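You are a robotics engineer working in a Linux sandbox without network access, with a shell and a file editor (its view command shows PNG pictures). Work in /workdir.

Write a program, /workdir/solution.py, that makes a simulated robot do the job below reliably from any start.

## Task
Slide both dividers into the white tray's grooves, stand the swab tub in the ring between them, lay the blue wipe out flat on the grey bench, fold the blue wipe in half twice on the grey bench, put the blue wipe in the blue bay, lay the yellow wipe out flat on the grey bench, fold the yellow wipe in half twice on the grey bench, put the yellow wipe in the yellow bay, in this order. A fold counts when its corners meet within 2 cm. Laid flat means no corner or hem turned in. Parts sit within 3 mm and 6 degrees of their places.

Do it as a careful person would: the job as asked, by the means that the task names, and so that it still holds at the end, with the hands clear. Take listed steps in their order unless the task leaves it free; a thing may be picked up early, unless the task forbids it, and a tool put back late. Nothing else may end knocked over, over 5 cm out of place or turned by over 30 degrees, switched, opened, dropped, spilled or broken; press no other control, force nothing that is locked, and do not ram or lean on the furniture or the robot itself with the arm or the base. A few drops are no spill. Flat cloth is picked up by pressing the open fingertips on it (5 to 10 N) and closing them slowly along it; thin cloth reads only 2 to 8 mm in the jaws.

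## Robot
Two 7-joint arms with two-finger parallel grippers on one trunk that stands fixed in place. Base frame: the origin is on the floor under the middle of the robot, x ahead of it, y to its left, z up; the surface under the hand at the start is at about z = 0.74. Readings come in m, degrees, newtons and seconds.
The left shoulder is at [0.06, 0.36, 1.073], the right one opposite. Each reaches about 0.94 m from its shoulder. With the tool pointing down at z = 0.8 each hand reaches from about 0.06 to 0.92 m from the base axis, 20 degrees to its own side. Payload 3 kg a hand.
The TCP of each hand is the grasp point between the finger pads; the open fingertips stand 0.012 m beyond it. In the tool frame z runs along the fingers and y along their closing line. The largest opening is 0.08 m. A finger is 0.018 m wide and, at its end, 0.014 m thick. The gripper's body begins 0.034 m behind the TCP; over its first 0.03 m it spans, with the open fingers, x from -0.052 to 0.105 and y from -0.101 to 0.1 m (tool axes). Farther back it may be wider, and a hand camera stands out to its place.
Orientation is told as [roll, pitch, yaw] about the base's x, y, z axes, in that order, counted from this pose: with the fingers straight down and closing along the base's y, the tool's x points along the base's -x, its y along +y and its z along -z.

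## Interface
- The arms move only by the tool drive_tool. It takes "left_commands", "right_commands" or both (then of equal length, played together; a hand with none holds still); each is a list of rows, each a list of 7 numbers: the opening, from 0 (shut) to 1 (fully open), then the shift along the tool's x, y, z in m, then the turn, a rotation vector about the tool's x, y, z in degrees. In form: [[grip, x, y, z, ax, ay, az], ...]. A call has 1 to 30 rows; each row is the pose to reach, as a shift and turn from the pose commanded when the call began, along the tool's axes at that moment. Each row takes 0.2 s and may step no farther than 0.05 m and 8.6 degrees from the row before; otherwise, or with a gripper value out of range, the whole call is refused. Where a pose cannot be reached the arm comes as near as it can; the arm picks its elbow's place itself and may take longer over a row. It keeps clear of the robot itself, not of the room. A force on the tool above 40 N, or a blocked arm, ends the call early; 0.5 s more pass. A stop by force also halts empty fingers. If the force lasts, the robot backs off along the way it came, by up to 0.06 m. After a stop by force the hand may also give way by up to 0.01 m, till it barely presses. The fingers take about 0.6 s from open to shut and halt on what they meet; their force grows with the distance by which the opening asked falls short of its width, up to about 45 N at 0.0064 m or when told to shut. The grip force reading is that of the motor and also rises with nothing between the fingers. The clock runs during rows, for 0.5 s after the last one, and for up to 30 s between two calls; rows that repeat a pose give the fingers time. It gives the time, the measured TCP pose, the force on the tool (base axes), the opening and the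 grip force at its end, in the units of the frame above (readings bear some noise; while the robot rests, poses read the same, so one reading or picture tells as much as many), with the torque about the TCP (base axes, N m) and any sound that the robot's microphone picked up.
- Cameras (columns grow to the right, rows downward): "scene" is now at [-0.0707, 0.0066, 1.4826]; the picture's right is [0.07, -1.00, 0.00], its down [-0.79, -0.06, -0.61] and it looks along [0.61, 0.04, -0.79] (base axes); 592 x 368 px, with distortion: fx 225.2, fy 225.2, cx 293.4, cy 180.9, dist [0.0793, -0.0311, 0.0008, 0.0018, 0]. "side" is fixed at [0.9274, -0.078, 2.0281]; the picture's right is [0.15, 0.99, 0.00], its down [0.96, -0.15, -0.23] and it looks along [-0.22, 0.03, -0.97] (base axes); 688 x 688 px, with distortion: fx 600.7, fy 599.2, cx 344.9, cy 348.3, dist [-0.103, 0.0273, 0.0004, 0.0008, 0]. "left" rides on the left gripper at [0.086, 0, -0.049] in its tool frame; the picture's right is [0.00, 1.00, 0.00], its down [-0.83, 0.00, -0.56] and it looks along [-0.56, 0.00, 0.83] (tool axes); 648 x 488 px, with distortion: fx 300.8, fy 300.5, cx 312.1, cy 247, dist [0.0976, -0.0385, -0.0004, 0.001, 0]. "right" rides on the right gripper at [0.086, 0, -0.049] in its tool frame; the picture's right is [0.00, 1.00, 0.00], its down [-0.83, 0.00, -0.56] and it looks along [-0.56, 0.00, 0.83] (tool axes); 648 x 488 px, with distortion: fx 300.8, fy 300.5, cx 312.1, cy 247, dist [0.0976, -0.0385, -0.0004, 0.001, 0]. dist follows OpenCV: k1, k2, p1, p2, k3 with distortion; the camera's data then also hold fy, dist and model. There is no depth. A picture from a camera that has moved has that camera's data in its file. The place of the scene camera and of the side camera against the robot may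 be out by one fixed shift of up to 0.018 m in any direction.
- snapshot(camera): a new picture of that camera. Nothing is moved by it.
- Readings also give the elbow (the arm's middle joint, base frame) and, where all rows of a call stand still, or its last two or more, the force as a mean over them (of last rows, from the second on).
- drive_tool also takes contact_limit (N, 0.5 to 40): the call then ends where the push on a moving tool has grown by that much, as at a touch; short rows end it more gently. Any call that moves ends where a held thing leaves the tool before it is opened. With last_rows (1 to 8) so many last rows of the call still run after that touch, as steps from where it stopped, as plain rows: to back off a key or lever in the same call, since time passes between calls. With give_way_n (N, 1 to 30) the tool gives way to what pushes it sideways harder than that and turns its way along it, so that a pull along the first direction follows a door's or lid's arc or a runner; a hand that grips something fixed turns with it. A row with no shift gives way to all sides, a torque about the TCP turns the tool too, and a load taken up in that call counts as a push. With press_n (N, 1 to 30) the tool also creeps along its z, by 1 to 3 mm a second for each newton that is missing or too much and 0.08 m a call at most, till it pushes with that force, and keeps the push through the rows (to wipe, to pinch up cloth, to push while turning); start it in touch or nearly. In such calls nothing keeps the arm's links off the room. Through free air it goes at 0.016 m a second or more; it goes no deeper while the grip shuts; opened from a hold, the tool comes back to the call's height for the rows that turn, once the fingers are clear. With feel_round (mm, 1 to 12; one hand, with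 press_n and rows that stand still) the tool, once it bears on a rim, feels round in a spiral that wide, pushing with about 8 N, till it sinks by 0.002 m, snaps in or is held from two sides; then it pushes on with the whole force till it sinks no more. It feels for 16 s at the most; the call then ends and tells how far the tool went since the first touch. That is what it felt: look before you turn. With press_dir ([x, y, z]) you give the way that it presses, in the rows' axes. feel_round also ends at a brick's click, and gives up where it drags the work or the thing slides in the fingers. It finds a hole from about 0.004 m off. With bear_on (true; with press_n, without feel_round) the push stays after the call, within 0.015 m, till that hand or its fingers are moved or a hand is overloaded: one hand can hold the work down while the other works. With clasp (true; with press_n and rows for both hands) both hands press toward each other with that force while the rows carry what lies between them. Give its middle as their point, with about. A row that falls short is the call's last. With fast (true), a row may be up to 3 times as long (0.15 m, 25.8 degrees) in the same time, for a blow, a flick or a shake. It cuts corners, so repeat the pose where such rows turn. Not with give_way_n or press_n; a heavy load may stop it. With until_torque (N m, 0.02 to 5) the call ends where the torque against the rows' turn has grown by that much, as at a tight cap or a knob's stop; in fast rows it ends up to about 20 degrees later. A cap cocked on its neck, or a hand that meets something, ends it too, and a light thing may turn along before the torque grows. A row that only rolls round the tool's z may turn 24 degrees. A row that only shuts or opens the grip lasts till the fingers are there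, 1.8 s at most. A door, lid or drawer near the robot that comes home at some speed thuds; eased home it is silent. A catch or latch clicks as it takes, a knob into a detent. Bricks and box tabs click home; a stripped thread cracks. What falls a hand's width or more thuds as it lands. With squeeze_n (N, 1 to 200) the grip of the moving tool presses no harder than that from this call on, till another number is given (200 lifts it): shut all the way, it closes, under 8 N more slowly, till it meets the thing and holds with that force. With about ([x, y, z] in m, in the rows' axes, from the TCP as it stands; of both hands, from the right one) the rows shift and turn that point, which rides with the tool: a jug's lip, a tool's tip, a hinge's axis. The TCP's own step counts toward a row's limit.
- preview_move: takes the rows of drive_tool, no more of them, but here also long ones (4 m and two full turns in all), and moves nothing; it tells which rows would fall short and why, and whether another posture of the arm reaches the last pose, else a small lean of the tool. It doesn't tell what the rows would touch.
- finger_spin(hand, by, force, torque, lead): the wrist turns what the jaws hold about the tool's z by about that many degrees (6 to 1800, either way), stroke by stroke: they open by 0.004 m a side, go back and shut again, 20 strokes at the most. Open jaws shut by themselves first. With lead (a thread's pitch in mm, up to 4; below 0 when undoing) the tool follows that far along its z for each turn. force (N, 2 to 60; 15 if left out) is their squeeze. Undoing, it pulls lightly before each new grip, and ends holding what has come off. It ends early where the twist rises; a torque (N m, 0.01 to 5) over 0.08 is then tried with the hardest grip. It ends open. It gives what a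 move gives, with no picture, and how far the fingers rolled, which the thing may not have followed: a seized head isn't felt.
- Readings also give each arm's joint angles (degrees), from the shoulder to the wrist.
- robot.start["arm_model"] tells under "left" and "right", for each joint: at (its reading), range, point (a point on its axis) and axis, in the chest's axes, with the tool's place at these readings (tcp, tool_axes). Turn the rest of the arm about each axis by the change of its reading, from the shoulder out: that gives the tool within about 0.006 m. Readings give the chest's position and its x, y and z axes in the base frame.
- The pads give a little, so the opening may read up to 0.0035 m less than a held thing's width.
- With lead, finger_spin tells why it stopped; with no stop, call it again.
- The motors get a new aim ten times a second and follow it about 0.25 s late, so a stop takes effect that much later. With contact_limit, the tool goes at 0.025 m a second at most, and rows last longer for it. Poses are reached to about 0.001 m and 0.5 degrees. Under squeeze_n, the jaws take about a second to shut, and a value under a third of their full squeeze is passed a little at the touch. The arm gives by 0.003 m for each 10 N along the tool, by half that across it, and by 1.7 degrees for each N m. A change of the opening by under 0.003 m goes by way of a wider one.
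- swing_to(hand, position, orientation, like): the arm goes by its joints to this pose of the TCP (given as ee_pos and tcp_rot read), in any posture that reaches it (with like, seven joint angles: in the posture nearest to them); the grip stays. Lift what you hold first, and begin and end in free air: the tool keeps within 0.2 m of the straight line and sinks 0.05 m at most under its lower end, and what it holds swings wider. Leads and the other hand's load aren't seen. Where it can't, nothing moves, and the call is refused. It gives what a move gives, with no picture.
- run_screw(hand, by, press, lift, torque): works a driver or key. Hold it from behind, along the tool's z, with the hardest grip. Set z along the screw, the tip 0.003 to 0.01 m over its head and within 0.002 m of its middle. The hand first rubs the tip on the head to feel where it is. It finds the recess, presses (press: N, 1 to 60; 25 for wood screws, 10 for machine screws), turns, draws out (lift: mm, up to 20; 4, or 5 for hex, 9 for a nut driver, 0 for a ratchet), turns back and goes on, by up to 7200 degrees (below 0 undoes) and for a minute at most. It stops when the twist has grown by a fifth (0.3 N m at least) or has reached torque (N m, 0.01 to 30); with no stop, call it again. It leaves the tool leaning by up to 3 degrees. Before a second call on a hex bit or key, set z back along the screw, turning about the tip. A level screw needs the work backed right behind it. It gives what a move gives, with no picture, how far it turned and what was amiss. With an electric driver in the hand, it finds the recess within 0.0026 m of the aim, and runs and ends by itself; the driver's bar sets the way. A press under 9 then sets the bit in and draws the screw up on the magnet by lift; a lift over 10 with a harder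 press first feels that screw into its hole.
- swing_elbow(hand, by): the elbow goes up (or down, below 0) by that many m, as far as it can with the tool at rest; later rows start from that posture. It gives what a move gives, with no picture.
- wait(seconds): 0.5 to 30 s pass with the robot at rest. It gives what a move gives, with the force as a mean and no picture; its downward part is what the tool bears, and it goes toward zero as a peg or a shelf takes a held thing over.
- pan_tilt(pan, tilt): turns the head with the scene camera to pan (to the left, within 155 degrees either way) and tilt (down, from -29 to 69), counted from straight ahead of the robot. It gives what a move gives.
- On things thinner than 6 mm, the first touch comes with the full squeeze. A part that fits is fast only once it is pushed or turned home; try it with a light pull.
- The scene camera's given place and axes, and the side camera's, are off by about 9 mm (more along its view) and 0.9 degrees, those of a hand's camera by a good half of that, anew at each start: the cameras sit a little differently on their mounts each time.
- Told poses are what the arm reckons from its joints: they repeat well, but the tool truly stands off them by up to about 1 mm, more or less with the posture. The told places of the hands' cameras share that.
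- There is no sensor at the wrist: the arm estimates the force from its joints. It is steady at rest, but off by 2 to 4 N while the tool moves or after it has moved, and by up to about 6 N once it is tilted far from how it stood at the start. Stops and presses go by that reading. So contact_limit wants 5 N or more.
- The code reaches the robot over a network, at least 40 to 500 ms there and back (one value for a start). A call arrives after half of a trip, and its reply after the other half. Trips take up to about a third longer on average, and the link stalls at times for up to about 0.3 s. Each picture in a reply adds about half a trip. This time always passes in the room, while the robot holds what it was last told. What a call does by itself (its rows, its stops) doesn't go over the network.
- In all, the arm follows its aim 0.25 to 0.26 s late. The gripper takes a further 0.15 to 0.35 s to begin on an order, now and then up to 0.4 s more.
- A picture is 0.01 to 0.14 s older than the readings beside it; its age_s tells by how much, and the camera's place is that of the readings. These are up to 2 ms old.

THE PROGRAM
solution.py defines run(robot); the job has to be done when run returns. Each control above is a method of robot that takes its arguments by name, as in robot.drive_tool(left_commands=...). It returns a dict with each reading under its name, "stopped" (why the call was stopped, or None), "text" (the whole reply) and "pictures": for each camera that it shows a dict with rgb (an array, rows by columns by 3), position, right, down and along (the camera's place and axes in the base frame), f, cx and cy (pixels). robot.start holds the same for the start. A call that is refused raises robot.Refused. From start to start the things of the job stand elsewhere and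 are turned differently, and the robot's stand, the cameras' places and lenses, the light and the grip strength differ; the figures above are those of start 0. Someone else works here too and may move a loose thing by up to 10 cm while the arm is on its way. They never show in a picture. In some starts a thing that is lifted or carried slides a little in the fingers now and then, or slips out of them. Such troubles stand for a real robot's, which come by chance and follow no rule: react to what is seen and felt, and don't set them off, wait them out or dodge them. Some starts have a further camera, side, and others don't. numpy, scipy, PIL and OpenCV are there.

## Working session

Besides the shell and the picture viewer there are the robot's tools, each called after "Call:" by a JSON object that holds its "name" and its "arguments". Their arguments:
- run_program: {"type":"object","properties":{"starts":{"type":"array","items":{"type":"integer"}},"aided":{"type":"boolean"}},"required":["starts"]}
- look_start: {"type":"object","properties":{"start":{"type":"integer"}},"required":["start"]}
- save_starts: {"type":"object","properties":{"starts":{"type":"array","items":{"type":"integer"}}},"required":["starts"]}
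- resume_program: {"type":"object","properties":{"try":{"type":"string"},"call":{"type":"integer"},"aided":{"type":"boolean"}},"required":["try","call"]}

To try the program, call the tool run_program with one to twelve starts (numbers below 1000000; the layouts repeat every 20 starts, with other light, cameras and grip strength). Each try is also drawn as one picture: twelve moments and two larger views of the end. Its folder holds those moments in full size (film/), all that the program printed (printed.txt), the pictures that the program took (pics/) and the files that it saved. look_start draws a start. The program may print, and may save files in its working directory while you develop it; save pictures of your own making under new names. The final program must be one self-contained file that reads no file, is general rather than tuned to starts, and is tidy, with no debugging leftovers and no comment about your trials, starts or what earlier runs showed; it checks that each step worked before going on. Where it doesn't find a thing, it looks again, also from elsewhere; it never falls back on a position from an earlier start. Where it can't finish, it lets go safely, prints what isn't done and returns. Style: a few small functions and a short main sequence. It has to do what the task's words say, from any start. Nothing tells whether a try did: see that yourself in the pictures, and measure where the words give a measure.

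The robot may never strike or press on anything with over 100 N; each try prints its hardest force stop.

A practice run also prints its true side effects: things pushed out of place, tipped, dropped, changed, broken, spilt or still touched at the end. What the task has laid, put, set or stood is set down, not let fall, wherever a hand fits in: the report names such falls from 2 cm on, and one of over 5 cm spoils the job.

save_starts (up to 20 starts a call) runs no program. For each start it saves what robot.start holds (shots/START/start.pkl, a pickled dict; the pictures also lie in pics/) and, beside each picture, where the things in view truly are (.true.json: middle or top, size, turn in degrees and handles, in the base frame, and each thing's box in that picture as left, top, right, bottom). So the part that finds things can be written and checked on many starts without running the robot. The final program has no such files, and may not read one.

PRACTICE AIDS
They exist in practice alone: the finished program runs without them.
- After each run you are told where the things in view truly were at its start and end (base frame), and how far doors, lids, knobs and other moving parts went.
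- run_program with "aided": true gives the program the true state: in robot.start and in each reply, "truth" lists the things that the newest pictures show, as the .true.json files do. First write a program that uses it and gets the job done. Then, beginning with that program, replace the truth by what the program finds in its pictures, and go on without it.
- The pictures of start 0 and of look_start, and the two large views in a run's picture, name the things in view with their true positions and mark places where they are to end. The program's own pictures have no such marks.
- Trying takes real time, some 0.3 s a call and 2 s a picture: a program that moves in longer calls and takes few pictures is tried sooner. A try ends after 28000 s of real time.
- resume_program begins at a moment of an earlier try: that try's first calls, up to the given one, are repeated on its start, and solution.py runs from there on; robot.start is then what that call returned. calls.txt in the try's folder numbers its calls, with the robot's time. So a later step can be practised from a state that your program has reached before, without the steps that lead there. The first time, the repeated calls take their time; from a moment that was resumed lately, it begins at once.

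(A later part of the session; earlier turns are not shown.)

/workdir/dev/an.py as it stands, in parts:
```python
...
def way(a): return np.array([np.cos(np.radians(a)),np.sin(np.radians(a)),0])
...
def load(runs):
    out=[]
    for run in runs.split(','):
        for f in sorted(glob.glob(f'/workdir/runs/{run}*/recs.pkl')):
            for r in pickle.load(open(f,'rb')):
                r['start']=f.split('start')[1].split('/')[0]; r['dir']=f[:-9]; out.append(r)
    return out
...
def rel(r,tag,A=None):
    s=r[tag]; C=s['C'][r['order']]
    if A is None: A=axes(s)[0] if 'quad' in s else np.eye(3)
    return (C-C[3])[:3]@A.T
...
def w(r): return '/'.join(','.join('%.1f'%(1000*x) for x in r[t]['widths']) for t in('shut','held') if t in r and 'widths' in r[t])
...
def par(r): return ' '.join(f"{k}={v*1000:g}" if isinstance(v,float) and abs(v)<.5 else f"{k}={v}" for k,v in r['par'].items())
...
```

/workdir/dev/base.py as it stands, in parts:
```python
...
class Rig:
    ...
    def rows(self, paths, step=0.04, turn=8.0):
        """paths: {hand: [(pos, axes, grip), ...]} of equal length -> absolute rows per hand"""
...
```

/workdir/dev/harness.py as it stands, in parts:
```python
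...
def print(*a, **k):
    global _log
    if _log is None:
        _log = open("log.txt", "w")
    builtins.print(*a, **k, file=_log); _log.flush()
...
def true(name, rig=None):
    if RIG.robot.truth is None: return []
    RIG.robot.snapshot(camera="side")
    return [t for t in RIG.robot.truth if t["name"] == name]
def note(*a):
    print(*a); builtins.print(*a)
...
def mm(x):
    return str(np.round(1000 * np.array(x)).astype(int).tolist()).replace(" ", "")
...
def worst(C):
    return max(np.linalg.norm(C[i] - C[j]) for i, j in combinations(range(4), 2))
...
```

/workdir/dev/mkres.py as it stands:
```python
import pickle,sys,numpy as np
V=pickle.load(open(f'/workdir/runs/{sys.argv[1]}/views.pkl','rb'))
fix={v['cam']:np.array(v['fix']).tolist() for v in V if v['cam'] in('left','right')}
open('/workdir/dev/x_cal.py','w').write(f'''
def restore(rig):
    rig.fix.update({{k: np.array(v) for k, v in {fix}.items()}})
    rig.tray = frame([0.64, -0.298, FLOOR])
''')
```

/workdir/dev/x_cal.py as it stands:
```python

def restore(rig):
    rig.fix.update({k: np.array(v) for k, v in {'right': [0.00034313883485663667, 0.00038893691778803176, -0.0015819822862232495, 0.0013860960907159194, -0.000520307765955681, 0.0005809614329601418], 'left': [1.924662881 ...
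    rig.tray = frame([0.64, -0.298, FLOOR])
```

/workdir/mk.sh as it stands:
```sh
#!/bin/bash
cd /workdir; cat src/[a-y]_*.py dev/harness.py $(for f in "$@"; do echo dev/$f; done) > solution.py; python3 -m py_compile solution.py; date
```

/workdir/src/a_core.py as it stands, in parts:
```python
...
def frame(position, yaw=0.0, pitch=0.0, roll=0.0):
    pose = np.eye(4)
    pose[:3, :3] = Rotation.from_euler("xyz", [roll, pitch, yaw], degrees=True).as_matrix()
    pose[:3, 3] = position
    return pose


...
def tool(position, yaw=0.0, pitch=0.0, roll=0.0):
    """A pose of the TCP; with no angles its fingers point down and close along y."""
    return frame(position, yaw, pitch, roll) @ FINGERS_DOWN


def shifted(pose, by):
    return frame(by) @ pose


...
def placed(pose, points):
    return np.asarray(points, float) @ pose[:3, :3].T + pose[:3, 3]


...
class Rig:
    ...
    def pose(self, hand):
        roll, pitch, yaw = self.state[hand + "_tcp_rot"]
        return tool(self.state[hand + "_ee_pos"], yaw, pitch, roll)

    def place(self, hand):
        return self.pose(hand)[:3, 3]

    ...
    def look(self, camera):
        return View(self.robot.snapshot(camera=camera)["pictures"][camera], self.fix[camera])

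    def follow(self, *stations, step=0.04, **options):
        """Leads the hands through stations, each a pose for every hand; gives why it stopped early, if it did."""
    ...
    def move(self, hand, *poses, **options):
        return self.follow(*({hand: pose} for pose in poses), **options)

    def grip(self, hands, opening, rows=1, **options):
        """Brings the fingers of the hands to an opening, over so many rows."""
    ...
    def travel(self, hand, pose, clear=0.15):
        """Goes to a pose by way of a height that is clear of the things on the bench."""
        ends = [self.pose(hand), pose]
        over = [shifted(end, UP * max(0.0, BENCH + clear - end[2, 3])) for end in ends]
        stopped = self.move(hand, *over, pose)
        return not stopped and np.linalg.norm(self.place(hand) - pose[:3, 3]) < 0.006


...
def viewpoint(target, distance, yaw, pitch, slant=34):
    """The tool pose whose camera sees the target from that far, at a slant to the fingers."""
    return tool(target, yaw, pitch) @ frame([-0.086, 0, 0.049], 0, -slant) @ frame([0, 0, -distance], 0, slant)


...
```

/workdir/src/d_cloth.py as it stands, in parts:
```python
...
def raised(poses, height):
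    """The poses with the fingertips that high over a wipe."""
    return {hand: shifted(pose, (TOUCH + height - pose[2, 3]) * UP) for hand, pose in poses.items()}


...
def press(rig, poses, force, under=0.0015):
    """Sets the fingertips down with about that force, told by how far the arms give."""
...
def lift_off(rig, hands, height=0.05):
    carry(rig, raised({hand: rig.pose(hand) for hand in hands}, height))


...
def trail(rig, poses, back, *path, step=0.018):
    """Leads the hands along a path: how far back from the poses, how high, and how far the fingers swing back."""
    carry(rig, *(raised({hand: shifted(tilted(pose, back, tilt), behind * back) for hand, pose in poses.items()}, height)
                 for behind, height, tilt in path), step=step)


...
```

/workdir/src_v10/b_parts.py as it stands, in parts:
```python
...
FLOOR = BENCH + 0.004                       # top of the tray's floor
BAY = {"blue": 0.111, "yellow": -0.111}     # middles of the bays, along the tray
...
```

View /workdir/v/a.png

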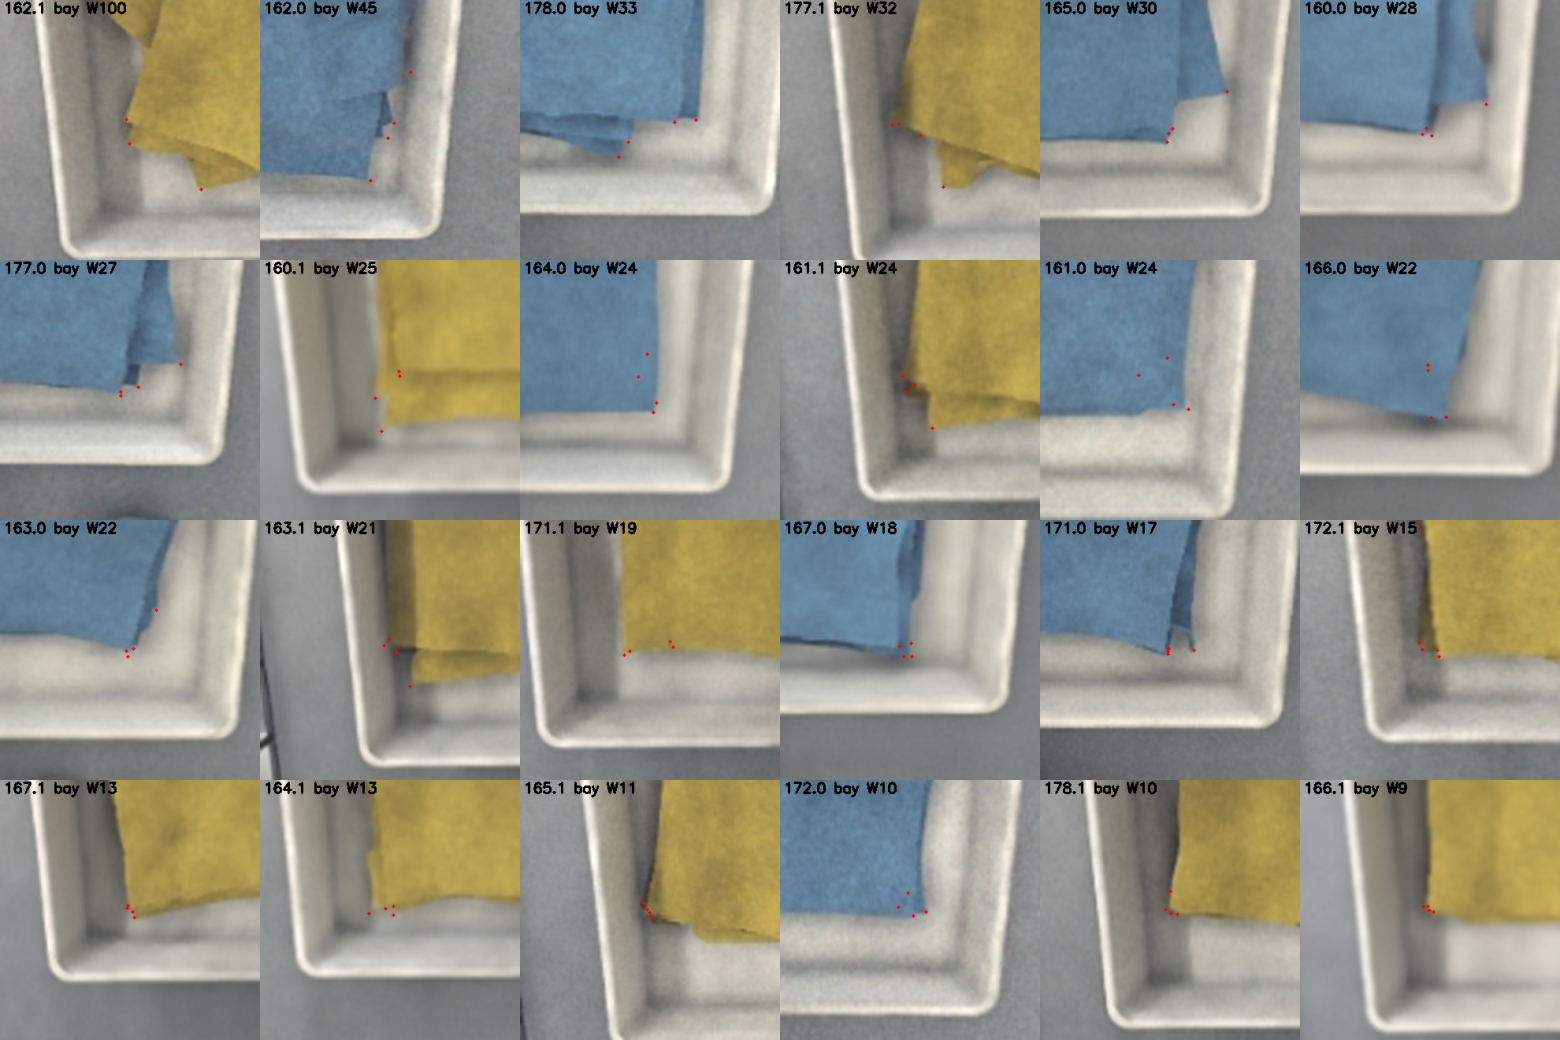

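```bash
cd /workdir/dev; python3 -c "
import json;d=json.load(open('/workdir/shots/0/pics/000_scene.true.json'));d=d.get('things',d);print([t for t in d if 'tray' in str(t) or 'bay' in str(t)])" 2>&1 | cut -c1-900; python3 mkres.py 068_start161; cat > x_j.py <<'E'

def report(rig, colour, tag):
    side = np.sign(BAY[colour]); t = true(colour + " wipe")
    if not t: return note(tag, "unseen")
    C = np.array(t[0]["own_corners"]); P = placed(np.linalg.inv(rig.tray), C)
    note(colour[0], tag, "x", mm(P[:, 0]), "y", mm(side * P[:, 1]), "z", mm(P[:, 2]), "top", mm(t[0]["top_z"] - FLOOR), "W", mm(worst(C)))
def jog(rig, colour, behind, total, opening=0.0, force=4):
    side = np.sign(BAY[colour])
    corner = rig.tray @ frame([0.06, side * 0.169, 0], side * 45)
    poses, out = {"right": corner @ tool([-behind, 0, 0])}, corner[:3, 0]
    rig.opening["right"] = opening
    rig.travel("right", raised(poses, 0.06)["right"])
    report(rig, colour, "start")
    press(rig, poses, force, -0.005)
    report(rig, colour, "pressed")
    p = rig.pose("right")
    for d in total:
        rig.move("right", shifted(p, d * out), step=0.004)
        report(rig, colour, mm(d))
    lift_off(rig, poses, 0.06)
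    report(rig, colour, "lifted")
    rig.grip(poses, 0.0)
    poses = {"right": corner @ tool([0, 0, 0])}
    trail(rig, poses, -out, *((b, 0.004 + height, 0) for b in (0, 0.013, 0.026, 0.04) for height in (0.034, 0.012, 0.002, 0.002, 0.034)), (0.04, 0.06, 0), step=0.022)
    report(rig, colour, "patted")
    rig.travel("right", viewpoint(placed(rig.tray, [0, BAY[colour], 0]), 0.22, 0, 18, 20)); rig.look("right")
def experiment(rig):
    restore(rig)
    for colour in BAY:
        jog(rig, colour, 0.085, (0.015, 0.022, 0.029, 0.036, 0.043))
E
cd ..; ./mk.sh x_cal.py x_j.py
```

```text
[{'name': 'blue bay', 'top': [0.64, -0.187, 0.744], 'size': [0.17, 0.158], 'yaw': 180.0}, {'name': 'yellow bay', 'top': [0.64, -0.409, 0.744], 'size': [0.17, 0.158], 'yaw': 180.0}, {'name': 'white tray', 'centre': [0.64, -0.298, 0.762], 'size': [0.18, 0.39, 0.045], 'yaw': 180.0, 'tilt': 0, 'foot_top_z': [0.74, 0.785], 'box': [329, 138, 431, 180]}]
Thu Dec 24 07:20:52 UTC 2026
```

Call:
{"name": "resume_program", "arguments": {"try": "068_start161", "call": 244, "aided": true}}

```text
start 161: the program ran to its end; ended at 566 s after 48 calls; force stops 0; side effects: none; picture: runs/069_start161/film.png
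truly, at the start (base frame, m): red divider middle [0.843, -0.231, 0.774], turned -113.0 degrees; red divider middle [0.883, -0.248, 0.774], turned -113.0 degrees; swab tub middle [0.779, -0.055, 0.785], turned -73.0 degrees; blue wipe middle [0.677, 0.401, 0.758], its own corners [[0.597, 0.415, 0.741], [0.633, 0.354, 0.741], [0.696, 0.306, 0.741], [0.733, 0.494, 0.746]], 33% lying open; grey bench top [0.62, 0.052, 0.74], turned -90.0 degrees; blue bay top [0.64, -0.187, 0.744], turned 180.0 degrees; yellow wipe middle [0.753, 0.086, 0.755], its own corners [[0.783, 0.037, 0.743], [0.818, 0.166, 0.741], [0.717, 0.175, 0.741], [0.715, -0.03, 0.746]], 39% lying open; yellow bay top [0.64, -0.409, 0.744], turned 180.0 degrees; white tray middle [0.64, -0.298, 0.762], turned 180.0 degrees
truly, at the end (base frame, m): red divider middle [0.843, -0.231, 0.774], turned -113.0 degrees; red divider middle [0.883, -0.248, 0.774], turned -113.0 degrees; swab tub middle [0.779, -0.055, 0.785], turned -73.0 degrees; blue wipe middle [0.663, -0.161, 0.752], its own corners [[0.706, -0.115, 0.745], [0.714, -0.12, 0.745], [0.726, -0.112, 0.746], [0.725, -0.113, 0.745]], 24% lying open; grey bench top [0.62, 0.052, 0.74], turned -90.0 degrees; blue bay top [0.642, -0.19, 0.744], turned 180.0 degrees; yellow wipe middle [0.668, -0.434, 0.749], its own corners [[0.717, -0.492, 0.751], [0.718, -0.492, 0.749], [0.726, -0.489, 0.749], [0.724, -0.492, 0.745]], 25% lying open; yellow bay top [0.641, -0.412, 0.744], turned 180.0 degrees; white tray middle [0.642, -0.301, 0.762], turned 180.0 degrees; black slotted rest middle [0.863, -0.239, 0.75], turned -113.0 degrees
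b start x [36,43,56,55] y [174,163,183,178] z [1,1,5,1] top 19 W 24
b pressed x [35,43,56,55] y [173,162,182,177] z [1,1,5,1] top 27 W 24
b 15 x [45,53,65,64] y [183,171,190,186] z [1,1,4,1] top 28 W 23
b 22 x [50,58,69,68] y [186,176,190,188] z [1,1,1,1] top 30 W 19
b 29 x [56,64,75,74] y [187,181,190,188] z [1,1,1,1] top 30 W 19
b 36 x [61,69,80,79] y [187,186,190,188] z [1,1,1,1] top 30 W 19
b 43 x [64,72,83,82] y [187,186,190,188] z [1,1,1,1] top 30 W 19
b lifted x [64,71,83,82] y [187,186,190,188] z [1,1,1,1] top 26 W 19
b patted x [64,73,84,83] y [187,183,191,189] z [1,1,2,1] top 26 W 20
y start x [50,54,72,59] y [185,181,176,187] z [8,6,6,1] top 15 W 24
y pressed x [50,54,72,59] y [185,181,176,187] z [9,6,6,1] top 15 W 24
y 15 x [63,66,84,73] y [190,188,183,190] z [6,7,10,1] top 15 W 22
y 22 x [68,72,85,79] y [190,189,188,190] z [5,6,11,1] top 19 W 18
y 29 x [74,77,85,83] y [190,189,190,190] z [5,6,9,1] top 23 W 12
y 36 x [77,80,85,85] y [190,189,190,190] z [4,5,7,1] top 30 W 9
y 43 x [79,82,85,85] y [190,189,190,190] z [3,4,7,1] top 35 W 7
y lifted x [76,80,85,84] y [190,189,190,190] z [4,5,6,1] top 29 W 9
y patted x [77,78,86,84] y [194,194,191,194] z [7,5,5,1] top 23 W 10
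real 109 elbows [0.375, -0.402]
```

```bash
cd /workdir; cat > dev/last.py <<'E'
import glob,sys,cv2,numpy as np
ims=[]
for r in sys.argv[1:]:
    for f in sorted(glob.glob(f'/workdir/runs/{r}_*/pics/*_right.png'))[-2:]:
        ims.append(cv2.imread(f)[0:380,100:530])
cv2.imwrite('/workdir/v/a.png',np.hstack(ims))
E
python3 dev/last.py 069
```

```text
(no output)
```

View /workdir/v/a.png

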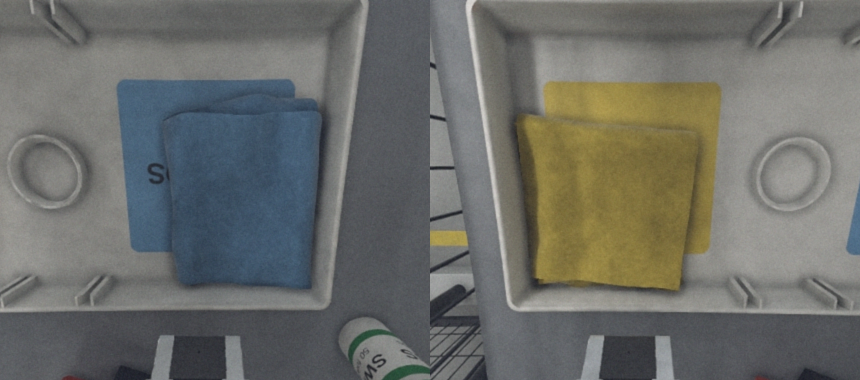

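```bash
cd /workdir/dev; cat > x_j.py <<'E'

def report(rig, colour, tag):
    side = np.sign(BAY[colour]); t = true(colour + " wipe")
    if not t: return note(tag, "unseen")
    C = np.array(t[0]["own_corners"]); P = placed(np.linalg.inv(rig.tray), C)
    note(colour[0], tag, "x", mm(P[:, 0]), "y", mm(side * P[:, 1]), "z", mm(P[:, 2]), "top", mm(t[0]["top_z"] - FLOOR), "W", mm(worst(C)))
def shove(rig, colour, at, moves, yaw, opening=0.0, force=4):
    side = np.sign(BAY[colour])
    poses = {"right": rig.tray @ tool([at[0], side * at[1], 0], side * yaw)}
    rig.opening["right"] = opening
    if rig.place("right")[2] > 0.85: rig.travel("right", raised(poses, 0.06)["right"])
    else: rig.follow(raised(poses, 0.045))
    press(rig, poses, force, -0.005)
    p = rig.pose("right")
    for d in moves:
        rig.move("right", shifted(p, rig.tray[:3, :3] @ [d[0], side * d[1], 0]), step=0.006)
        report(rig, colour, mm(d))
    lift_off(rig, poses, 0.045)
    report(rig, colour, "lifted")
def finish(rig, colour):
    rig.travel("right", viewpoint(placed(rig.tray, [0, BAY[colour], 0]), 0.22, 0, 18, 20)); rig.look("right")
def experiment(rig):
    restore(rig)
    for colour in BAY:
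        variant(rig, colour); finish(rig, colour)
E
cat > x_v.py <<'E'

def variant(rig, colour):
    shove(rig, colour, (-0.027, 0.083), [(0.03, 0.02), (0.04, 0.03), (0.048, 0.036)], -90)
    shove(rig, colour, (0.058, 0.163), [(-0.008, -0.008)], -90)
E
cd ..; ./mk.sh x_cal.py x_j.py x_v.py
```

```text
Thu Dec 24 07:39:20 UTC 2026
```

Call:
{"name": "resume_program", "arguments": {"try": "068_start161", "call": 244, "aided": true}}

```text
start 161: the program ran to its end; ended at 565 s after 44 calls; force stops 0; side effects: none; picture: runs/070_start161/film.png
truly, at the start (base frame, m): red divider middle [0.843, -0.231, 0.774], turned -113.0 degrees; red divider middle [0.883, -0.248, 0.774], turned -113.0 degrees; swab tub middle [0.779, -0.055, 0.785], turned -73.0 degrees; blue wipe middle [0.677, 0.401, 0.758], its own corners [[0.597, 0.415, 0.741], [0.633, 0.354, 0.741], [0.696, 0.306, 0.741], [0.733, 0.494, 0.746]], 33% lying open; grey bench top [0.62, 0.052, 0.74], turned -90.0 degrees; blue bay top [0.64, -0.187, 0.744], turned 180.0 degrees; yellow wipe middle [0.753, 0.086, 0.755], its own corners [[0.783, 0.037, 0.743], [0.818, 0.166, 0.741], [0.717, 0.175, 0.741], [0.715, -0.03, 0.746]], 39% lying open; yellow bay top [0.64, -0.409, 0.744], turned 180.0 degrees; white tray middle [0.64, -0.298, 0.762], turned 180.0 degrees
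truly, at the end (base frame, m): red divider middle [0.843, -0.231, 0.774], turned -113.0 degrees; red divider middle [0.883, -0.248, 0.774], turned -113.0 degrees; swab tub middle [0.779, -0.055, 0.785], turned -73.0 degrees; blue wipe middle [0.658, -0.164, 0.751], its own corners [[0.7, -0.109, 0.745], [0.709, -0.119, 0.745], [0.717, -0.108, 0.749], [0.715, -0.108, 0.745]], 25% lying open; grey bench top [0.62, 0.052, 0.74], turned -90.0 degrees; blue bay top [0.64, -0.187, 0.744], turned 180.0 degrees; yellow wipe middle [0.658, -0.421, 0.749], its own corners [[0.7, -0.488, 0.748], [0.703, -0.486, 0.749], [0.719, -0.481, 0.75], [0.708, -0.488, 0.745]], 27% lying open; yellow bay top [0.64, -0.409, 0.744], turned 180.0 degrees; white tray middle [0.64, -0.298, 0.762], turned 180.0 degrees; black slotted rest middle [0.863, -0.239, 0.75], turned -113.0 degrees
b [30,20] x [61,69,78,78] y [187,180,190,189] z [1,1,2,1] top 27 W 17
b [40,30] x [65,74,82,81] y [187,187,190,188] z [1,1,1,1] top 30 W 17
b [48,36] x [68,78,84,84] y [187,187,190,188] z [1,1,1,1] top 30 W 16
b lifted x [68,76,84,83] y [187,186,190,188] z [1,1,1,1] top 30 W 16
b [-8,-8] x [60,68,77,75] y [189,180,190,190] z [1,1,6,1] top 29 W 18
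b lifted x [60,69,77,75] y [189,179,190,190] z [1,1,5,1] top 26 W 17
y [30,20] x [57,60,77,64] y [190,186,181,190] z [7,5,5,1] top 17 W 22
y [40,30] x [57,61,77,64] y [190,186,181,190] z [6,5,5,1] top 16 W 22
y [48,36] x [61,64,80,68] y [190,188,183,190] z [4,5,7,1] top 16 W 20
y lifted x [61,64,80,68] y [190,188,183,190] z [4,5,7,1] top 16 W 20
y [-8,-8] x [60,63,79,68] y [190,188,183,190] z [5,5,6,1] top 16 W 20
y lifted x [60,63,79,68] y [190,188,183,190] z [4,5,6,1] top 16 W 20
real 228 elbows [0.375, -0.435]
```

```bash
cd /workdir/dev; cat > x_v.py <<'E'

def variant(rig, colour):
    shove(rig, colour, (0, 0.11), [(0.03, 0.02), (0.04, 0.03), (0.048, 0.036)], -90)
    shove(rig, colour, (0.058, 0.163), [(-0.008, -0.008)], -90)
E
cd ..; ./mk.sh x_cal.py x_j.py x_v.py
```

```text
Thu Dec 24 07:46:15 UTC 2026
```

Call:
{"name": "resume_program", "arguments": {"try": "068_start161", "call": 244, "aided": true}}

```text
start 161: the program ran to its end; ended at 569 s after 48 calls; force stops 1, the hardest at 40 N; side effects: none; picture: runs/071_start161/film.png
truly, at the start (base frame, m): red divider middle [0.843, -0.231, 0.774], turned -113.0 degrees; red divider middle [0.883, -0.248, 0.774], turned -113.0 degrees; swab tub middle [0.779, -0.055, 0.785], turned -73.0 degrees; blue wipe middle [0.677, 0.401, 0.758], its own corners [[0.597, 0.415, 0.741], [0.633, 0.354, 0.741], [0.696, 0.306, 0.741], [0.733, 0.494, 0.746]], 33% lying open; grey bench top [0.62, 0.052, 0.74], turned -90.0 degrees; blue bay top [0.64, -0.187, 0.744], turned 180.0 degrees; yellow wipe middle [0.753, 0.086, 0.755], its own corners [[0.783, 0.037, 0.743], [0.818, 0.166, 0.741], [0.717, 0.175, 0.741], [0.715, -0.03, 0.746]], 39% lying open; yellow bay top [0.64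, -0.409, 0.744], turned 180.0 degrees; white tray middle [0.64, -0.298, 0.762], turned 180.0 degrees
truly, at the end (base frame, m): red divider middle [0.843, -0.231, 0.774], turned -113.0 degrees; red divider middle [0.883, -0.248, 0.774], turned -113.0 degrees; swab tub middle [0.779, -0.055, 0.785], turned -73.0 degrees; blue wipe middle [0.659, -0.16, 0.752], its own corners [[0.703, -0.109, 0.745], [0.71, -0.118, 0.745], [0.72, -0.108, 0.747], [0.719, -0.109, 0.745]], 24% lying open; grey bench top [0.62, 0.052, 0.74], turned -90.0 degrees; blue bay top [0.64, -0.187, 0.744], turned 180.0 degrees; yellow wipe middle [0.67, -0.432, 0.75], its own corners [[0.722, -0.488, 0.749], [0.722, -0.487, 0.747], [0.725, -0.479, 0.76], [0.723, -0.488, 0.745]], 25% lying open; yellow bay top [0.64, -0.409, 0.744], turned 180.0 degrees; white tray middle [0.64, -0.298, 0.762], turned 180.0 degrees; black slotted rest middle [0.863, -0.239, 0.75], turned -113.0 degrees
b [30,20] x [66,74,84,83] y [187,181,190,188] z [1,2,1,1] top 32 W 18
b [40,30] x [72,83,85,85] y [187,187,190,188] z [1,1,1,1] top 32 W 13
b [48,36] x [73,85,85,85] y [187,187,190,188] z [1,1,1,1] top 35 W 12
b lifted x [71,79,85,85] y [186,186,190,188] z [1,2,1,1] top 33 W 15
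b [-8,-8] x [63,70,81,80] y [190,181,190,190] z [1,1,3,1] top 27 W 18
b lifted x [63,70,80,79] y [189,180,190,189] z [1,1,3,1] top 26 W 17
y [30,20] x [73,76,85,81] y [190,189,183,190] z [3,3,13,1] top 18 W 17
y [40,30] x [83,85,85,85] y [190,188,185,190] z [3,3,14,1] top 31 W 14
y [48,36] x [83,85,85,85] y [190,189,186,190] z [3,3,14,1] top 34 W 14
y lifted x [83,84,85,84] y [190,189,183,190] z [4,3,15,1] top 27 W 16
y [-8,-8] x [82,82,85,83] y [190,189,181,190] z [5,3,16,1] top 22 W 18
y lifted x [82,82,85,83] y [190,189,181,190] z [5,3,16,1] top 21 W 18
real 296 elbows [0.375, -0.4342]
```

```bash
cd /workdir; python3 dev/last.py 070 071
```

```text
(no output)
```

View /workdir/v/a.png

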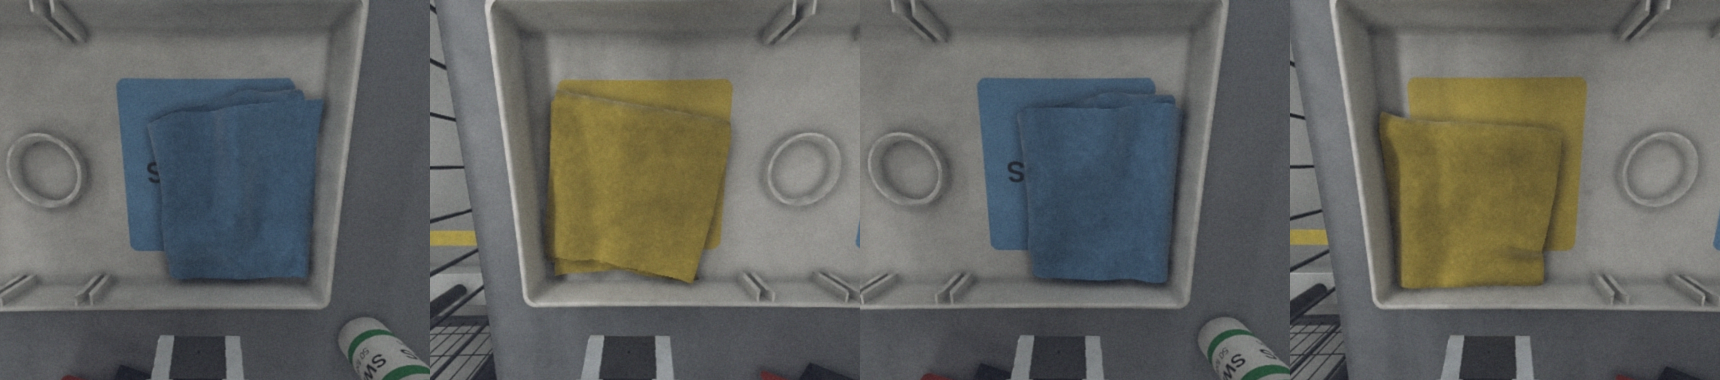

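```bash
cd /workdir/dev; grep "limit" ../runs/071*/log.txt | cut -c1-200; cat > t26.py <<'E'
from an import *
R=load(sys.argv[1]); rows=[]
for k,r in enumerate(R):
    if r['kind']=='F2' and 'post' in r and r.get('order') and 'C' in r['post'] and 'shut' in r and 'C' in r['shut'] and 'hang' in r and 'C' in r['hang']:
        s=r['pre']; d=way(s['facing']); o=r['order']; sign=np.array([1,1,-1,-1]); e=way(s['facing']-90)
        L0=((s['C'][o]-s['mid'])@d)*sign; L1=((r['shut']['C'][o]-s['mid'])@d)*sign
        off=np.array([(L0[0]-L0[3])/2,(L0[1]-L0[2])/2]); op=round(1000*r['par'].get('op',0))
        if abs(off[1])>0.0017 or op<50: continue
        hp=r['hang']['poses']['left'][:3,3]; H=hp[2]-0.012-r['hang']['C'][o][:,2]; Y=r['hang']['C'][o][:,1]-hp[1]; X=r['hang']['C'][o][:,0]-hp[0]
        Rr=rel(r,'post')
        rows.append((worst(r['post']['C']),f"{r['dir'][14:17]}.{r['start']}{r['colour'][0]} op{op} w{w(r)} g{mm(L0-L1)} ys{mm((r['shut']['C'][o]-s['C'][o])@e)} H{mm(H)} Y{mm(Y)} X{mm(X)} d{mm(Rr[:,0])} e{mm(Rr[:,1])} z{mm(Rr[:,2])} W{mm(worst(r['post']['C']))}"))
for _,l in sorted(rows)[8:]: print(l.replace('[',' ').replace(']',''))
E
python3 t26.py 061,065,068
```

```text
[38] t556.5  r:[0.6967,-0.4484,0.7875][-0.7,1.3,90.0] F[-1.4,-0.4,-0.4] w0.0 ey-0.43 j[-19,40,11,105,-15,34,-87]  !! the right forearm leant on something, up to 18 N  !! stopped in row 1 (right hand):
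061.161b op63 w4.5,3.9 g 24,24,25,26 ys 0,0,0,0 H 98,104,101,98 Y 13,14,9,12 X -10,3,4,18 d 0,6,2 e 2,-1,-4 z 8,3,2 W9
065.161b op68 w5.3,4.5 g 27,27,24,25 ys 1,1,-1,-1 H 95,106,103,99 Y 13,11,8,12 X -12,2,4,14 d -1,5,2 e 0,-2,-3 z 9,4,2 W9
065.168y op72 w6.5,4.3 g 32,29,23,23 ys 6,4,0,0 H 92,100,104,101 Y 22,16,14,14 X 0,2,5,6 d -3,0,3 e 5,-1,-1 z 7,3,1 W10
061.166y op63 w4.2,3.4 g 26,25,22,23 ys 0,0,-1,-1 H 99,99,103,98 Y 13,8,14,16 X -15,-3,4,6 d 1,3,3 e -4,-8,0 z 10,4,1 W11
065.162y op72 w6.0,10.3 g 26,26,28,31 ys 4,4,9,11 H 98,101,101,94 Y 11,11,14,18 X -15,-2,-1,0 d 6,9,6 e -5,-6,-5 z 8,2,2 W11
061.169y op63 w5.0,3.4 g 28,26,24,24 ys 5,2,2,2 H 95,100,104,97 Y 17,13,9,10 X -2,3,7,11 d 2,3,6 e 4,-1,-2 z 11,2,1 W12
061.161y op63 w3.9,3.9 g 23,24,29,32 ys -2,-2,13,12 H 97,95,97,92 Y 15,13,22,18 X -16,-9,14,29 d 5,1,3 e -3,-5,2 z 11,4,1 W12
065.166y op68 w4.2,3.6 g 28,28,24,24 ys 4,4,3,2 H 96,93,105,98 Y 15,13,10,13 X -14,-9,8,11 d 0,-2,8 e 1,-2,-3 z 9,3,0 W13
065.167y op68 w4.8,4.8 g 28,27,22,23 ys 1,0,-1,0 H 100,106,107,99 Y 15,10,11,15 X -7,1,9,9 d 2,7,7 e 0,-6,-4 z 12,3,1 W13
068.178y op52 w7.5,3.9 g 23,23,21,22 ys -2,-2,0,0 H 98,101,104,100 Y 12,10,10,3 X -20,-6,0,4 d 2,3,6 e 0,-3,-2 z 12,3,0 W13
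065.168b op72 w6.5,4.6 g 37,30,25,27 ys 8,3,0,1 H 89,102,102,100 Y 21,17,13,12 X -3,1,4,10 d -7,3,2 e 7,3,-2 z 5,3,2 W13
068.162y op70 w4.8,4.4 g 25,24,23,23 ys -4,-4,-9,-10 H 97,100,101,98 Y 13,12,3,4 X -10,4,6,17 d 3,6,3 e 10,8,-1 z 9,1,2 W14
065.169b op72 w5.0,4.3 g 27,27,27,36 ys 1,1,0,6 H 99,102,104,90 Y 14,13,10,12 X -13,-7,-2,7 d 10,13,13 e -1,-4,-4 z 7,3,2 W14
061.167y op63 w3.8,3.2 g 24,21,24,26 ys -1,-5,1,2 H 92,105,97,96 Y 18,7,18,16 X -14,-10,1,5 d -4,3,0 e 3,-6,1 z 11,3,1 W14
061.168y op63 w4.6,4.6 g 23,23,24,24 ys -1,-1,1,1 H 96,99,101,96 Y 13,5,8,10 X -12,-12,8,11 d -4,0,3 e 6,0,-2 z 10,9,1 W14
065.161y op72 w4.8,4.2 g 39,39,26,29 ys 9,8,3,4 H 87,87,101,94 Y 21,19,12,14 X -3,-1,12,14 d -4,-7,8 e 7,3,-3 z 4,2,0 W16
061.166b op63 w4.2,3.6 g 26,25,19,22 ys 4,2,-4,-2 H 100,102,112,97 Y 11,12,2,12 X -8,-1,0,5 d 3,3,15 e 0,-1,-8 z 5,3,2 W17
068.164b op70 w4.9,3.0 g 23,23,28,30 ys -2,-2,-5,-5 H 99,103,98,91 Y 11,11,2,5 X -13,-11,6,2 d 14,18,13 e 4,2,-6 z 1,0,0 W18
065.167b op72 w4.2,3.2 g 27,27,18,25 ys 3,3,-4,1 H 99,101,115,97 Y 14,12,1,14 X -12,-11,3,8 d -2,2,15 e 2,-1,-7 z 5,5,2 W19
065.171b op68 w7.2,4.1 g 22,22,21,23 ys 1,2,-5,-3 H 99,101,111,96 Y 9,12,2,9 X -5,-4,11,15 d 1,5,16 e 5,3,-6 z 7,4,0 W20
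068.167b op52 w4.2,6.1 g 26,22,24,23 ys 3,-1,4,4 H 101,109,100,91 Y 13,7,14,15 X -12,-9,-5,12 d 5,15,9 e 0,-9,1 z 8,10,3 W20
065.163y op72 w4.6,3.5 g 24,24,24,24 ys 2,1,-10,-11 H 101,104,104,100 Y 18,15,-4,-4 X -5,-4,5,6 d 3,3,3 e 20,15,-1 z 0,0,2 W21
061.165b op63 w7.7,3.4 g 24,25,17,19 ys 2,2,-4,-2 H 97,101,109,90 Y 14,12,5,10 X -8,2,17,30 d 5,6,18 e 2,-1,-11 z 11,7,1 W21
061.163y op63 w3.5,5.2 g 23,20,19,25 ys -1,-4,-2,1 H 99,108,112,96 Y 12,3,1,15 X -1,-2,2,6 d 4,16,17 e 0,-14,-13 z 5,2,0 W21
061.170b op63 w4.1,3.4 g 27,27,17,20 ys 5,4,-5,-3 H 99,100,114,98 Y 12,13,-2,9 X -5,1,4,11 d 2,2,17 e 4,3,-11 z 5,1,1 W22
065.178b op68 w4.2,3.6 g 36,27,26,25 ys 13,7,4,4 H 81,100,107,101 Y 36,19,8,6 X -15,5,2,12 d -8,2,5 e 18,8,-1 z 4,1,2 W23
068.171y op52 w9.0,4.6 g 26,26,19,19 ys 12,11,-3,-4 H 98,98,104,98 Y 26,25,11,8 X 1,4,6,15 d -6,-3,3 e 24,17,1 z 2,0,1 W25
061.165y op63 w3.4,3.4 g 22,18,26,27 ys -3,-7,3,4 H 99,116,100,98 Y 14,-3,13,15 X -1,-2,4,6 d 3,17,1 e 1,-18,0 z 6,2,2 W25
065.169y op72 w5.0,3.4 g 31,26,36,36 ys 18,14,4,4 H 94,99,94,90 Y 31,27,11,12 X 7,7,6,9 d 14,20,4 e 22,14,-2 z 0,0,0 W26
068.160b op52 w3.2,3.2 g 23,22,9,21 ys 2,1,-11,-3 H 99,101,115,93 Y 10,10,-10,7 X -19,1,7,9 d 7,7,24 e -1,-3,-19 z 4,1,0 W31
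061.170y op63 w3.1,3.1 g 22,14,22,24 ys -2,-8,3,5 H 91,121,102,99 Y 3,-21,11,12 X -1,5,-3,11 d -9,24,3 e -13,-31,-1 z 4,0,6 W39
```

```bash
cd /workdir/dev; python3 fl.py 061 | cut -c1-220; cat fl.py | head -30; python3 - <<'E'
from an import *
R=load('061,065,068'); out=[]
for a,b in zip(R,R[1:]):
    if a['kind']=='F1' and b['kind']=='F2' and 'post' in a and 'C' in a['post'] and 'pre' in b and b.get('order') and a['pairs']:
        o=b['order']
        def f(C):
            d=C[o[0]]-C[o[3]]; d/=np.linalg.norm(d); return (C[o[1]]+C[o[2]]-C[o[0]]-C[o[3]])@d/2
        out.append([f(a['pre']['C']),f(a['hang']['C']),f(a['post']['C']),f(b['pre']['C'])])
out=1000*np.array(out); print(out.mean(0),out.std(0)); print(np.corrcoef(out.T).round(2)); print(np.std(np.diff(out,axis=1),axis=0))
E
```

```text
160 
    30f42c45T61c97c98S100 51<7>l51 29(38) [BAD3] 28(38)T31T30T26T26T34c40T44T39T46c54c72c96c97c96 K 98S98S98 50<18>l50 28(36) [BAD3] 27(36)T30T37c44c43
161 
    33f67c96c99S102 52<5>l52 27(9) 27(9) 
    39f80c86c101S101 51<7>l51 26(12) 26(12) [back] 
    22(15)T32(68)c32(69)T32T36T35T26T29T55c76c80c98S99 51<11>l51 28(33) [BAD3] 28(33) T
162 
    37f49c57c84c97c99 50<5>l50 m 50 26(8) 26(8) 
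    46f99l98S100 51<5>l51 26(18) 25(17) 25(17) [back] 24(21) mT25(31)T25(25)T37c43T41T42T54c70c97 49<6>l50 26(21) 26(19) 26(19)
163 
    32f65c96c98S101 51<3>l51 26(7) 26(7) 
    43f84c90c100S100 51<3>l51 27(21) 26(18) 26(14) 26(14) [back] 
    23(19)T26(51)T27T27T27T32T47c50T52T50T60c64T63c98c98c97S99c99S99c97S99 50<14>l50 27(28) 26(23) 26(23)
164 
    35f52c56 mT56 mT57T39T34T28 mT30T41c65c79c92c95c98c95 K 25T20T12c13c15c17c20T11c13c15c18T12c13c14c16c17T3(67)c9(67)c11(67)c12(67)c13(67)c15(67)T7c7c15T8c9c11c13c14
165 
    35f41c61c82c89c90c91c96S99 51<8>l51 27(21) 24(24) 24(23) 24(22) [BAD3] 24(22) mT25(35)T38c41T41T60c73c96 50<11>l50 27(21) 25(17) 25(17) 
    40f79c95c99S100 50<4>l50 27(25) 26(20) 26(17) 26(17)
166 
    36f38c74c100S101 52<4>l51 27(17) 26(16) 26(16) 
    39f79c87c100S101 51<6>l51 25(11) 25(11) [back] 
    20(19)T33c34T29T36T31T40c75c77T82c96c96S97 50<9>l50 27(35) 26(27) 26(18) 26(18) [BAD3]
167 
    37f38c46c55c64c69c74c92c100S101 51<5>l51 27(21) 26(8) 26(8) 
    41f80c87c101S101 51<8>l51 26(14) 26(14) [back] 
    20(28)T37c42T33T54c84c90c88c96l95c97S99S100 50<15>l51 27(41) [BAD3] 27(41)T56c87c98c98 K 100S100
168 
    36f65c100S101 51<5>l51 27(18) 26(16) 26(16) 
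    42f82c87c101S101 51<7>l51 26(12) 26(12) [back] 
    24T24T24T36c73c98S98 49<5>l49 26(14) 26(14)
169 
    32f32c33T50c74c92c97c97S98S99 50<19>l50 27(23) 26(20) 26(20) 
    39f78c90c99S99 50<8>l51 25(12) 25(12) [back] 
    17(13)T49c81c97 50<6>l50 27(18) 26(17) 26(17)
170 
    33f42c55c72c98 51<4>l51 27(22) 27(18) 26(17) 26(17) 
    42f80c93c99 51<5>l51 26(7) 26(7) [back] 
    23(11) mT26(17)T36c53c61c62T39T53c91c97c98 50<5>l50 27(39) [BAD3] 27(39)T36c40T39T35T50c89 c
171 
    31f45c69c99S101 51<4>l51 27(41) [BAD3] 28(41)T37c38T64c88c99S100 51<6>l51 27(22) 27(22) 
    35f80c99S100 51<9>l51 [unreached] 51 26(6) 26(6)
import sys,glob,re
for f in sorted(glob.glob(f'/workdir/runs/{sys.argv[1]}*/events.txt')):
    o=[]
    for l in open(f):
        w=l.split()
        if 'see#' in l:
            s=str(int(round(100*float(w[3]))))
            if len(w)>6:
                d=sorted(eval(w[6]))
                if d[-1]<70: s+=f'({d[-1]})'
                elif d[1]<45 and 0.45<float(w[3])<0.58 and d[2]>200 and o and o[-1][0] in '91': s+=f'<{d[1]}>'
            o.append(s)
        elif w[0]=='even?': continue
        elif w[0]=='CYCLE': o.append('\n   ')
        else: o.append({'scrape':'c','slide':'l','fetch':'f','shake':'S','missed':'m','two':'T','stroke':'K','square':'S'}.get(w[0],'['+w[0]+']'))
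    print(f.split('start')[1].split('/')[0],re.sub(r' ([clSfT]) ',r'\1',' '.join(o)))
[ 0.40277806 -3.40401952 -2.52355118 -2.24502529] [ 2.64632795 22.00002707 17.1911068  16.18211412]
[[1.   0.24 0.24 0.25]
 [0.24 1.   1.   0.99]
 [0.24 1.   1.   1.  ]
 [0.25 0.99 1.   1.  ]]
[21.51793618  5.16851767  1.11453583]
```

```bash
cd /workdir/dev; cat > t27.py <<'E'
from an import *
R=load(sys.argv[1]); rows={}
for k,r in enumerate(R):
    if r['kind']=='F2' and 'post' in r and r.get('order') and 'C' in r['post'] and 'shut' in r and 'widths' in r['shut'] and len(r['shut']['widths'])==2:
        op=round(1000*r['par'].get('op',0))
        if op<50: continue
        wl,wr=1000*r['shut']['widths']; Rr=rel(r,'post')
        mode='e' if abs(Rr[0,1])>0.012 else ''
        rows.setdefault((op>66,int(np.digitize(wl,[3.75,4.05,4.3,4.7,5.2,6,7]))),[]).append((round(1000*worst(r['post']['C'])),mode))
for k in sorted(rows): print(k,['<3.75','<4.05','<4.3','<4.7','<5.2','<6','<7','>7'][k[1]],' '.join(f'{a}{b}' for a,b in sorted(rows[k])))
E
python3 t27.py 050,051,052,053,054,061,065,068; echo; python3 t27.py 054,061,065,068; python3 - <<'E'
from an import *
R=load('054,061,065,068'); out=[]
for a,b in zip(R,R[1:]):
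    if a['kind']=='F1' and b['kind']=='F2' and 'post' in a and 'C' in a['post'] and 'post' in b and b.get('order') and a['pairs']:
        o=b['order']
        def f(C):
            d=C[o[0]]-C[o[3]]; d/=np.linalg.norm(d); return (C[o[1]]+C[o[2]]-C[o[0]]-C[o[3]])@d/2
        out.append([f(a['pre']['C']),f(a['hang']['C']),f(a['post']['C']),f(b['pre']['C'])])
out=1000*np.array(out); print(out.mean(0),out.std(0)); print(np.corrcoef(out.T).round(2)); print(np.std(np.diff(out,axis=1),axis=0))
E
```

```text
(False, 0) <3.75 14 16 18 19 19e 21 21 21 23 23 25 29 31 35 35 35 36 36 38 39e 48
(False, 1) <4.05 12 12 14 21 25 27 28 28e 29 30 33
(False, 2) <4.3 11 17 17 18 20 21 22 22 29 41
(False, 3) <4.7 7 8 8 9 10 10 13 14 17 18 18e 20 21 34
(False, 4) <5.2 6 7 11 12 12 12 27
(False, 5) <6 6
(False, 6) <7 7 25 30e
(False, 7) >7 13 15 20 21 25e 41e
(True, 1) <4.05 12 17 28 39
(True, 2) <4.3 7 13 13 13 16 17 17 18 19 19 23e 26 29 30 32
(True, 3) <4.7 7 7 8 10 10 12 14 18 19 20 21e 22 22e
(True, 4) <5.2 7 8 9 13 14 14 16 17 18 18e 21e 24e 26e
(True, 5) <6 8 9 16e 17 17
(True, 6) <7 10 11 13 34
(True, 7) >7 18 20 21 23 31

(False, 0) <3.75 21 21 23 25 31 35 35 36 36 38 39e 48
(False, 1) <4.05 12 12 14 21 28e 33
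(False, 2) <4.3 11 17 18 20 21 22 22 29 41
(False, 3) <4.7 7 8 9 10 14 18 18e
(False, 4) <5.2 7 12 12
(False, 5) <6 6
(False, 6) <7 7
(False, 7) >7 13 15 21 25e 41e
(True, 1) <4.05 12 17 28 39
(True, 2) <4.3 7 13 13 13 16 17 17 18 19 19 23e 26 29 30 32
(True, 3) <4.7 7 7 8 10 10 12 14 18 19 20 21e 22 22e
(True, 4) <5.2 7 8 9 13 14 14 16 17 18 18e 21e 24e 26e
(True, 5) <6 8 9 16e 17 17
(True, 6) <7 10 11 13 34
(True, 7) >7 18 20 21 23 31
[ 0.32778835 -1.09908348 -0.833733   -0.66329339] [3.2571286  2.8908337  2.87506759 2.84032995]
[[1.   0.7  0.65 0.64]
 [0.7  1.   0.83 0.83]
 [0.65 0.83 1.   0.99]
 [0.64 0.83 0.99 1.  ]]
[2.39768054 1.69551557 0.47683973]
```

```bash
cd /workdir/dev; grep -h "ey-0.4[01]" ../runs/068_*/log.txt | sed 's/ l:[^r]*//' | sed 's/F\[[^]]*\]//' | cut -c1-130 | awk 'NR%6==1' | head -20; echo; grep -h " r:" ../runs/071*/log.txt | sed 's/F\[[^]]*\]//' | cut -c1-170 | tail -18 | head -14; python3 -c "
from an import *
print({par(r) for r in load('054,061') if r['kind']=='F2'})"; grep -h "limit" ../runs/068_*/log.txt | cut -c1-300
```

```text
[240] t499.2  r:[0.6817,-0.4484,0.7924][0.0,0.0,-44.9]  w0.0 ey-0.41 j[-12,37,4,108,-5,33,40]
[280] t535.4  r:[0.6719,-0.4402,0.7896][0.2,0.3,-45.4]  w0.0 ey-0.41 j[-12,36,4,111,-4,32,40]
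[272] t527.2  r:[0.696,-0.4113,0.952][0.1,17.8,0.2]  w0.0 ey-0.40 j[-14,33,12,86,-7,78,0]

[24] t539.0  r:[0.6394,-0.4085,0.84][0.1,0.1,90.4]  w0.0 ey-0.42 j[-23,27,18,120,-15,34,-84]  !! the right forearm leant on something, up to 47 N  !! stopped in row 2 (ri
[25] t543.2  r:[0.6406,-0.4076,0.7599][0.0,0.2,90.0]  w0.0 ey-0.43 j[-20,37,14,117,-19,27,-81]
[26] t544.1  r:[0.6405,-0.4076,0.7599][0.0,0.2,90.0]  w0.0 ey-0.43 j[-20,37,14,117,-19,27,-81]
[27] t547.2  r:[0.6656,-0.4206,0.7612][-0.1,0.2,90.2]  w0.0 ey-0.43 j[-17,40,11,111,-15,29,-85]  !! the right forearm leant on something, up to 45 N  !! stopped in row 7 
[29] t549.1  r:[0.6802,-0.4377,0.7601][-0.1,0.2,90.2]  w0.0 ey-0.43 j[-19,42,11,107,-15,31,-87]  !! the right forearm leant on something, up to 4 N
[31] t550.5  r:[0.6891,-0.4416,0.7618][-0.3,0.3,89.8]  w0.0 ey-0.43 j[-19,43,11,105,-15,32,-87]  !! the right forearm leant on something, up to 24 N
[33] t551.9  r:[0.6886,-0.4405,0.762][-0.3,0.3,89.8]  w0.0 ey-0.43 j[-18,43,11,105,-15,32,-87]  !! the right forearm leant on something, up to 35 N  !! stopped in row 2 (
[34] t552.9  r:[0.6881,-0.4394,0.7641][-0.1,0.2,89.9]  w0.0 ey-0.43 j[-19,42,11,106,-15,32,-87]  !! the right forearm leant on something, up to 23 N  !! stopped in row 2 
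[35] t554.0  r:[0.6883,-0.4417,0.7986][-0.3,0.3,89.8]  w0.0 ey-0.43 j[-20,38,12,107,-14,35,-87]  !! the right forearm leant on something, up to 9 N
[37] t555.4  r:[0.6925,-0.4469,0.7993][-0.3,0.4,90.0]  w0.0 ey-0.43 j[-20,39,12,106,-14,35,-88]  !! the right forearm leant on something, up to 23 N  !! stopped in row 1 
[38] t556.5  r:[0.6967,-0.4484,0.7875][-0.7,1.3,90.0]  w0.0 ey-0.43 j[-19,40,11,105,-15,34,-87]  !! the right forearm leant on something, up to 18 N  !! stopped in row 1 
[39] t558.6  r:[0.7001,-0.4518,0.7658][-0.8,3.9,90.1]  w0.0 ey-0.43 j[-16,43,8,103,-18,33,-85]
[40] t559.7  r:[0.6998,-0.4509,0.7672][-0.4,3.0,90.1]  w0.0 ey-0.43 j[-17,43,9,103,-17,33,-85]
[41] t560.8  r:[0.6922,-0.4489,0.7673][0.5,1.8,91.2]  w0.0 ey-0.43 j[-18,43,11,104,-16,34,-87]
{'op=63 force=6 rise=4', 'end=tilt rise=5 op=77', 'end=tilt rise=8 op=71', 'end=tilt rise=8 op=77', 'end=tilt rise=5 op=71'}
[257] t467.6  r:[0.3534,0.044,0.7516][0.2,0.0,141.5] F[0.6,0.8,0.9] w0.0644 ey-0.16 j[64,30,-8,134,15,16,-98]  !! stopped in row 3 (right hand): the force on the tool passed its limit at 40 N (the readings are from after the stop); the commanded pose is now the me
[153] t273.5  r:[0.3467,0.0509,0.7526][-0.2,0.0,136.3] F[0.0,1.1,1.7] w0.0798 ey-0.19 j[47,30,5,134,-10,15,-73]  !! stopped in row 5 (right hand): the force on the tool passed its limit at 40 N (the readings are from after the stop); the commanded pose is now the me
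[295] t567.2  r:[0.3497,0.0546,0.7523][0.0,0.0,135.7] F[0.8,0.7,0.2] w0.0147 ey-0.16 j[64,30,-7,133,12,16,-89]  !! stopped in row 16 (right hand): the force on the tool passed its limit at 40 N (the readings are from after the stop); the commanded pose is now the m
```

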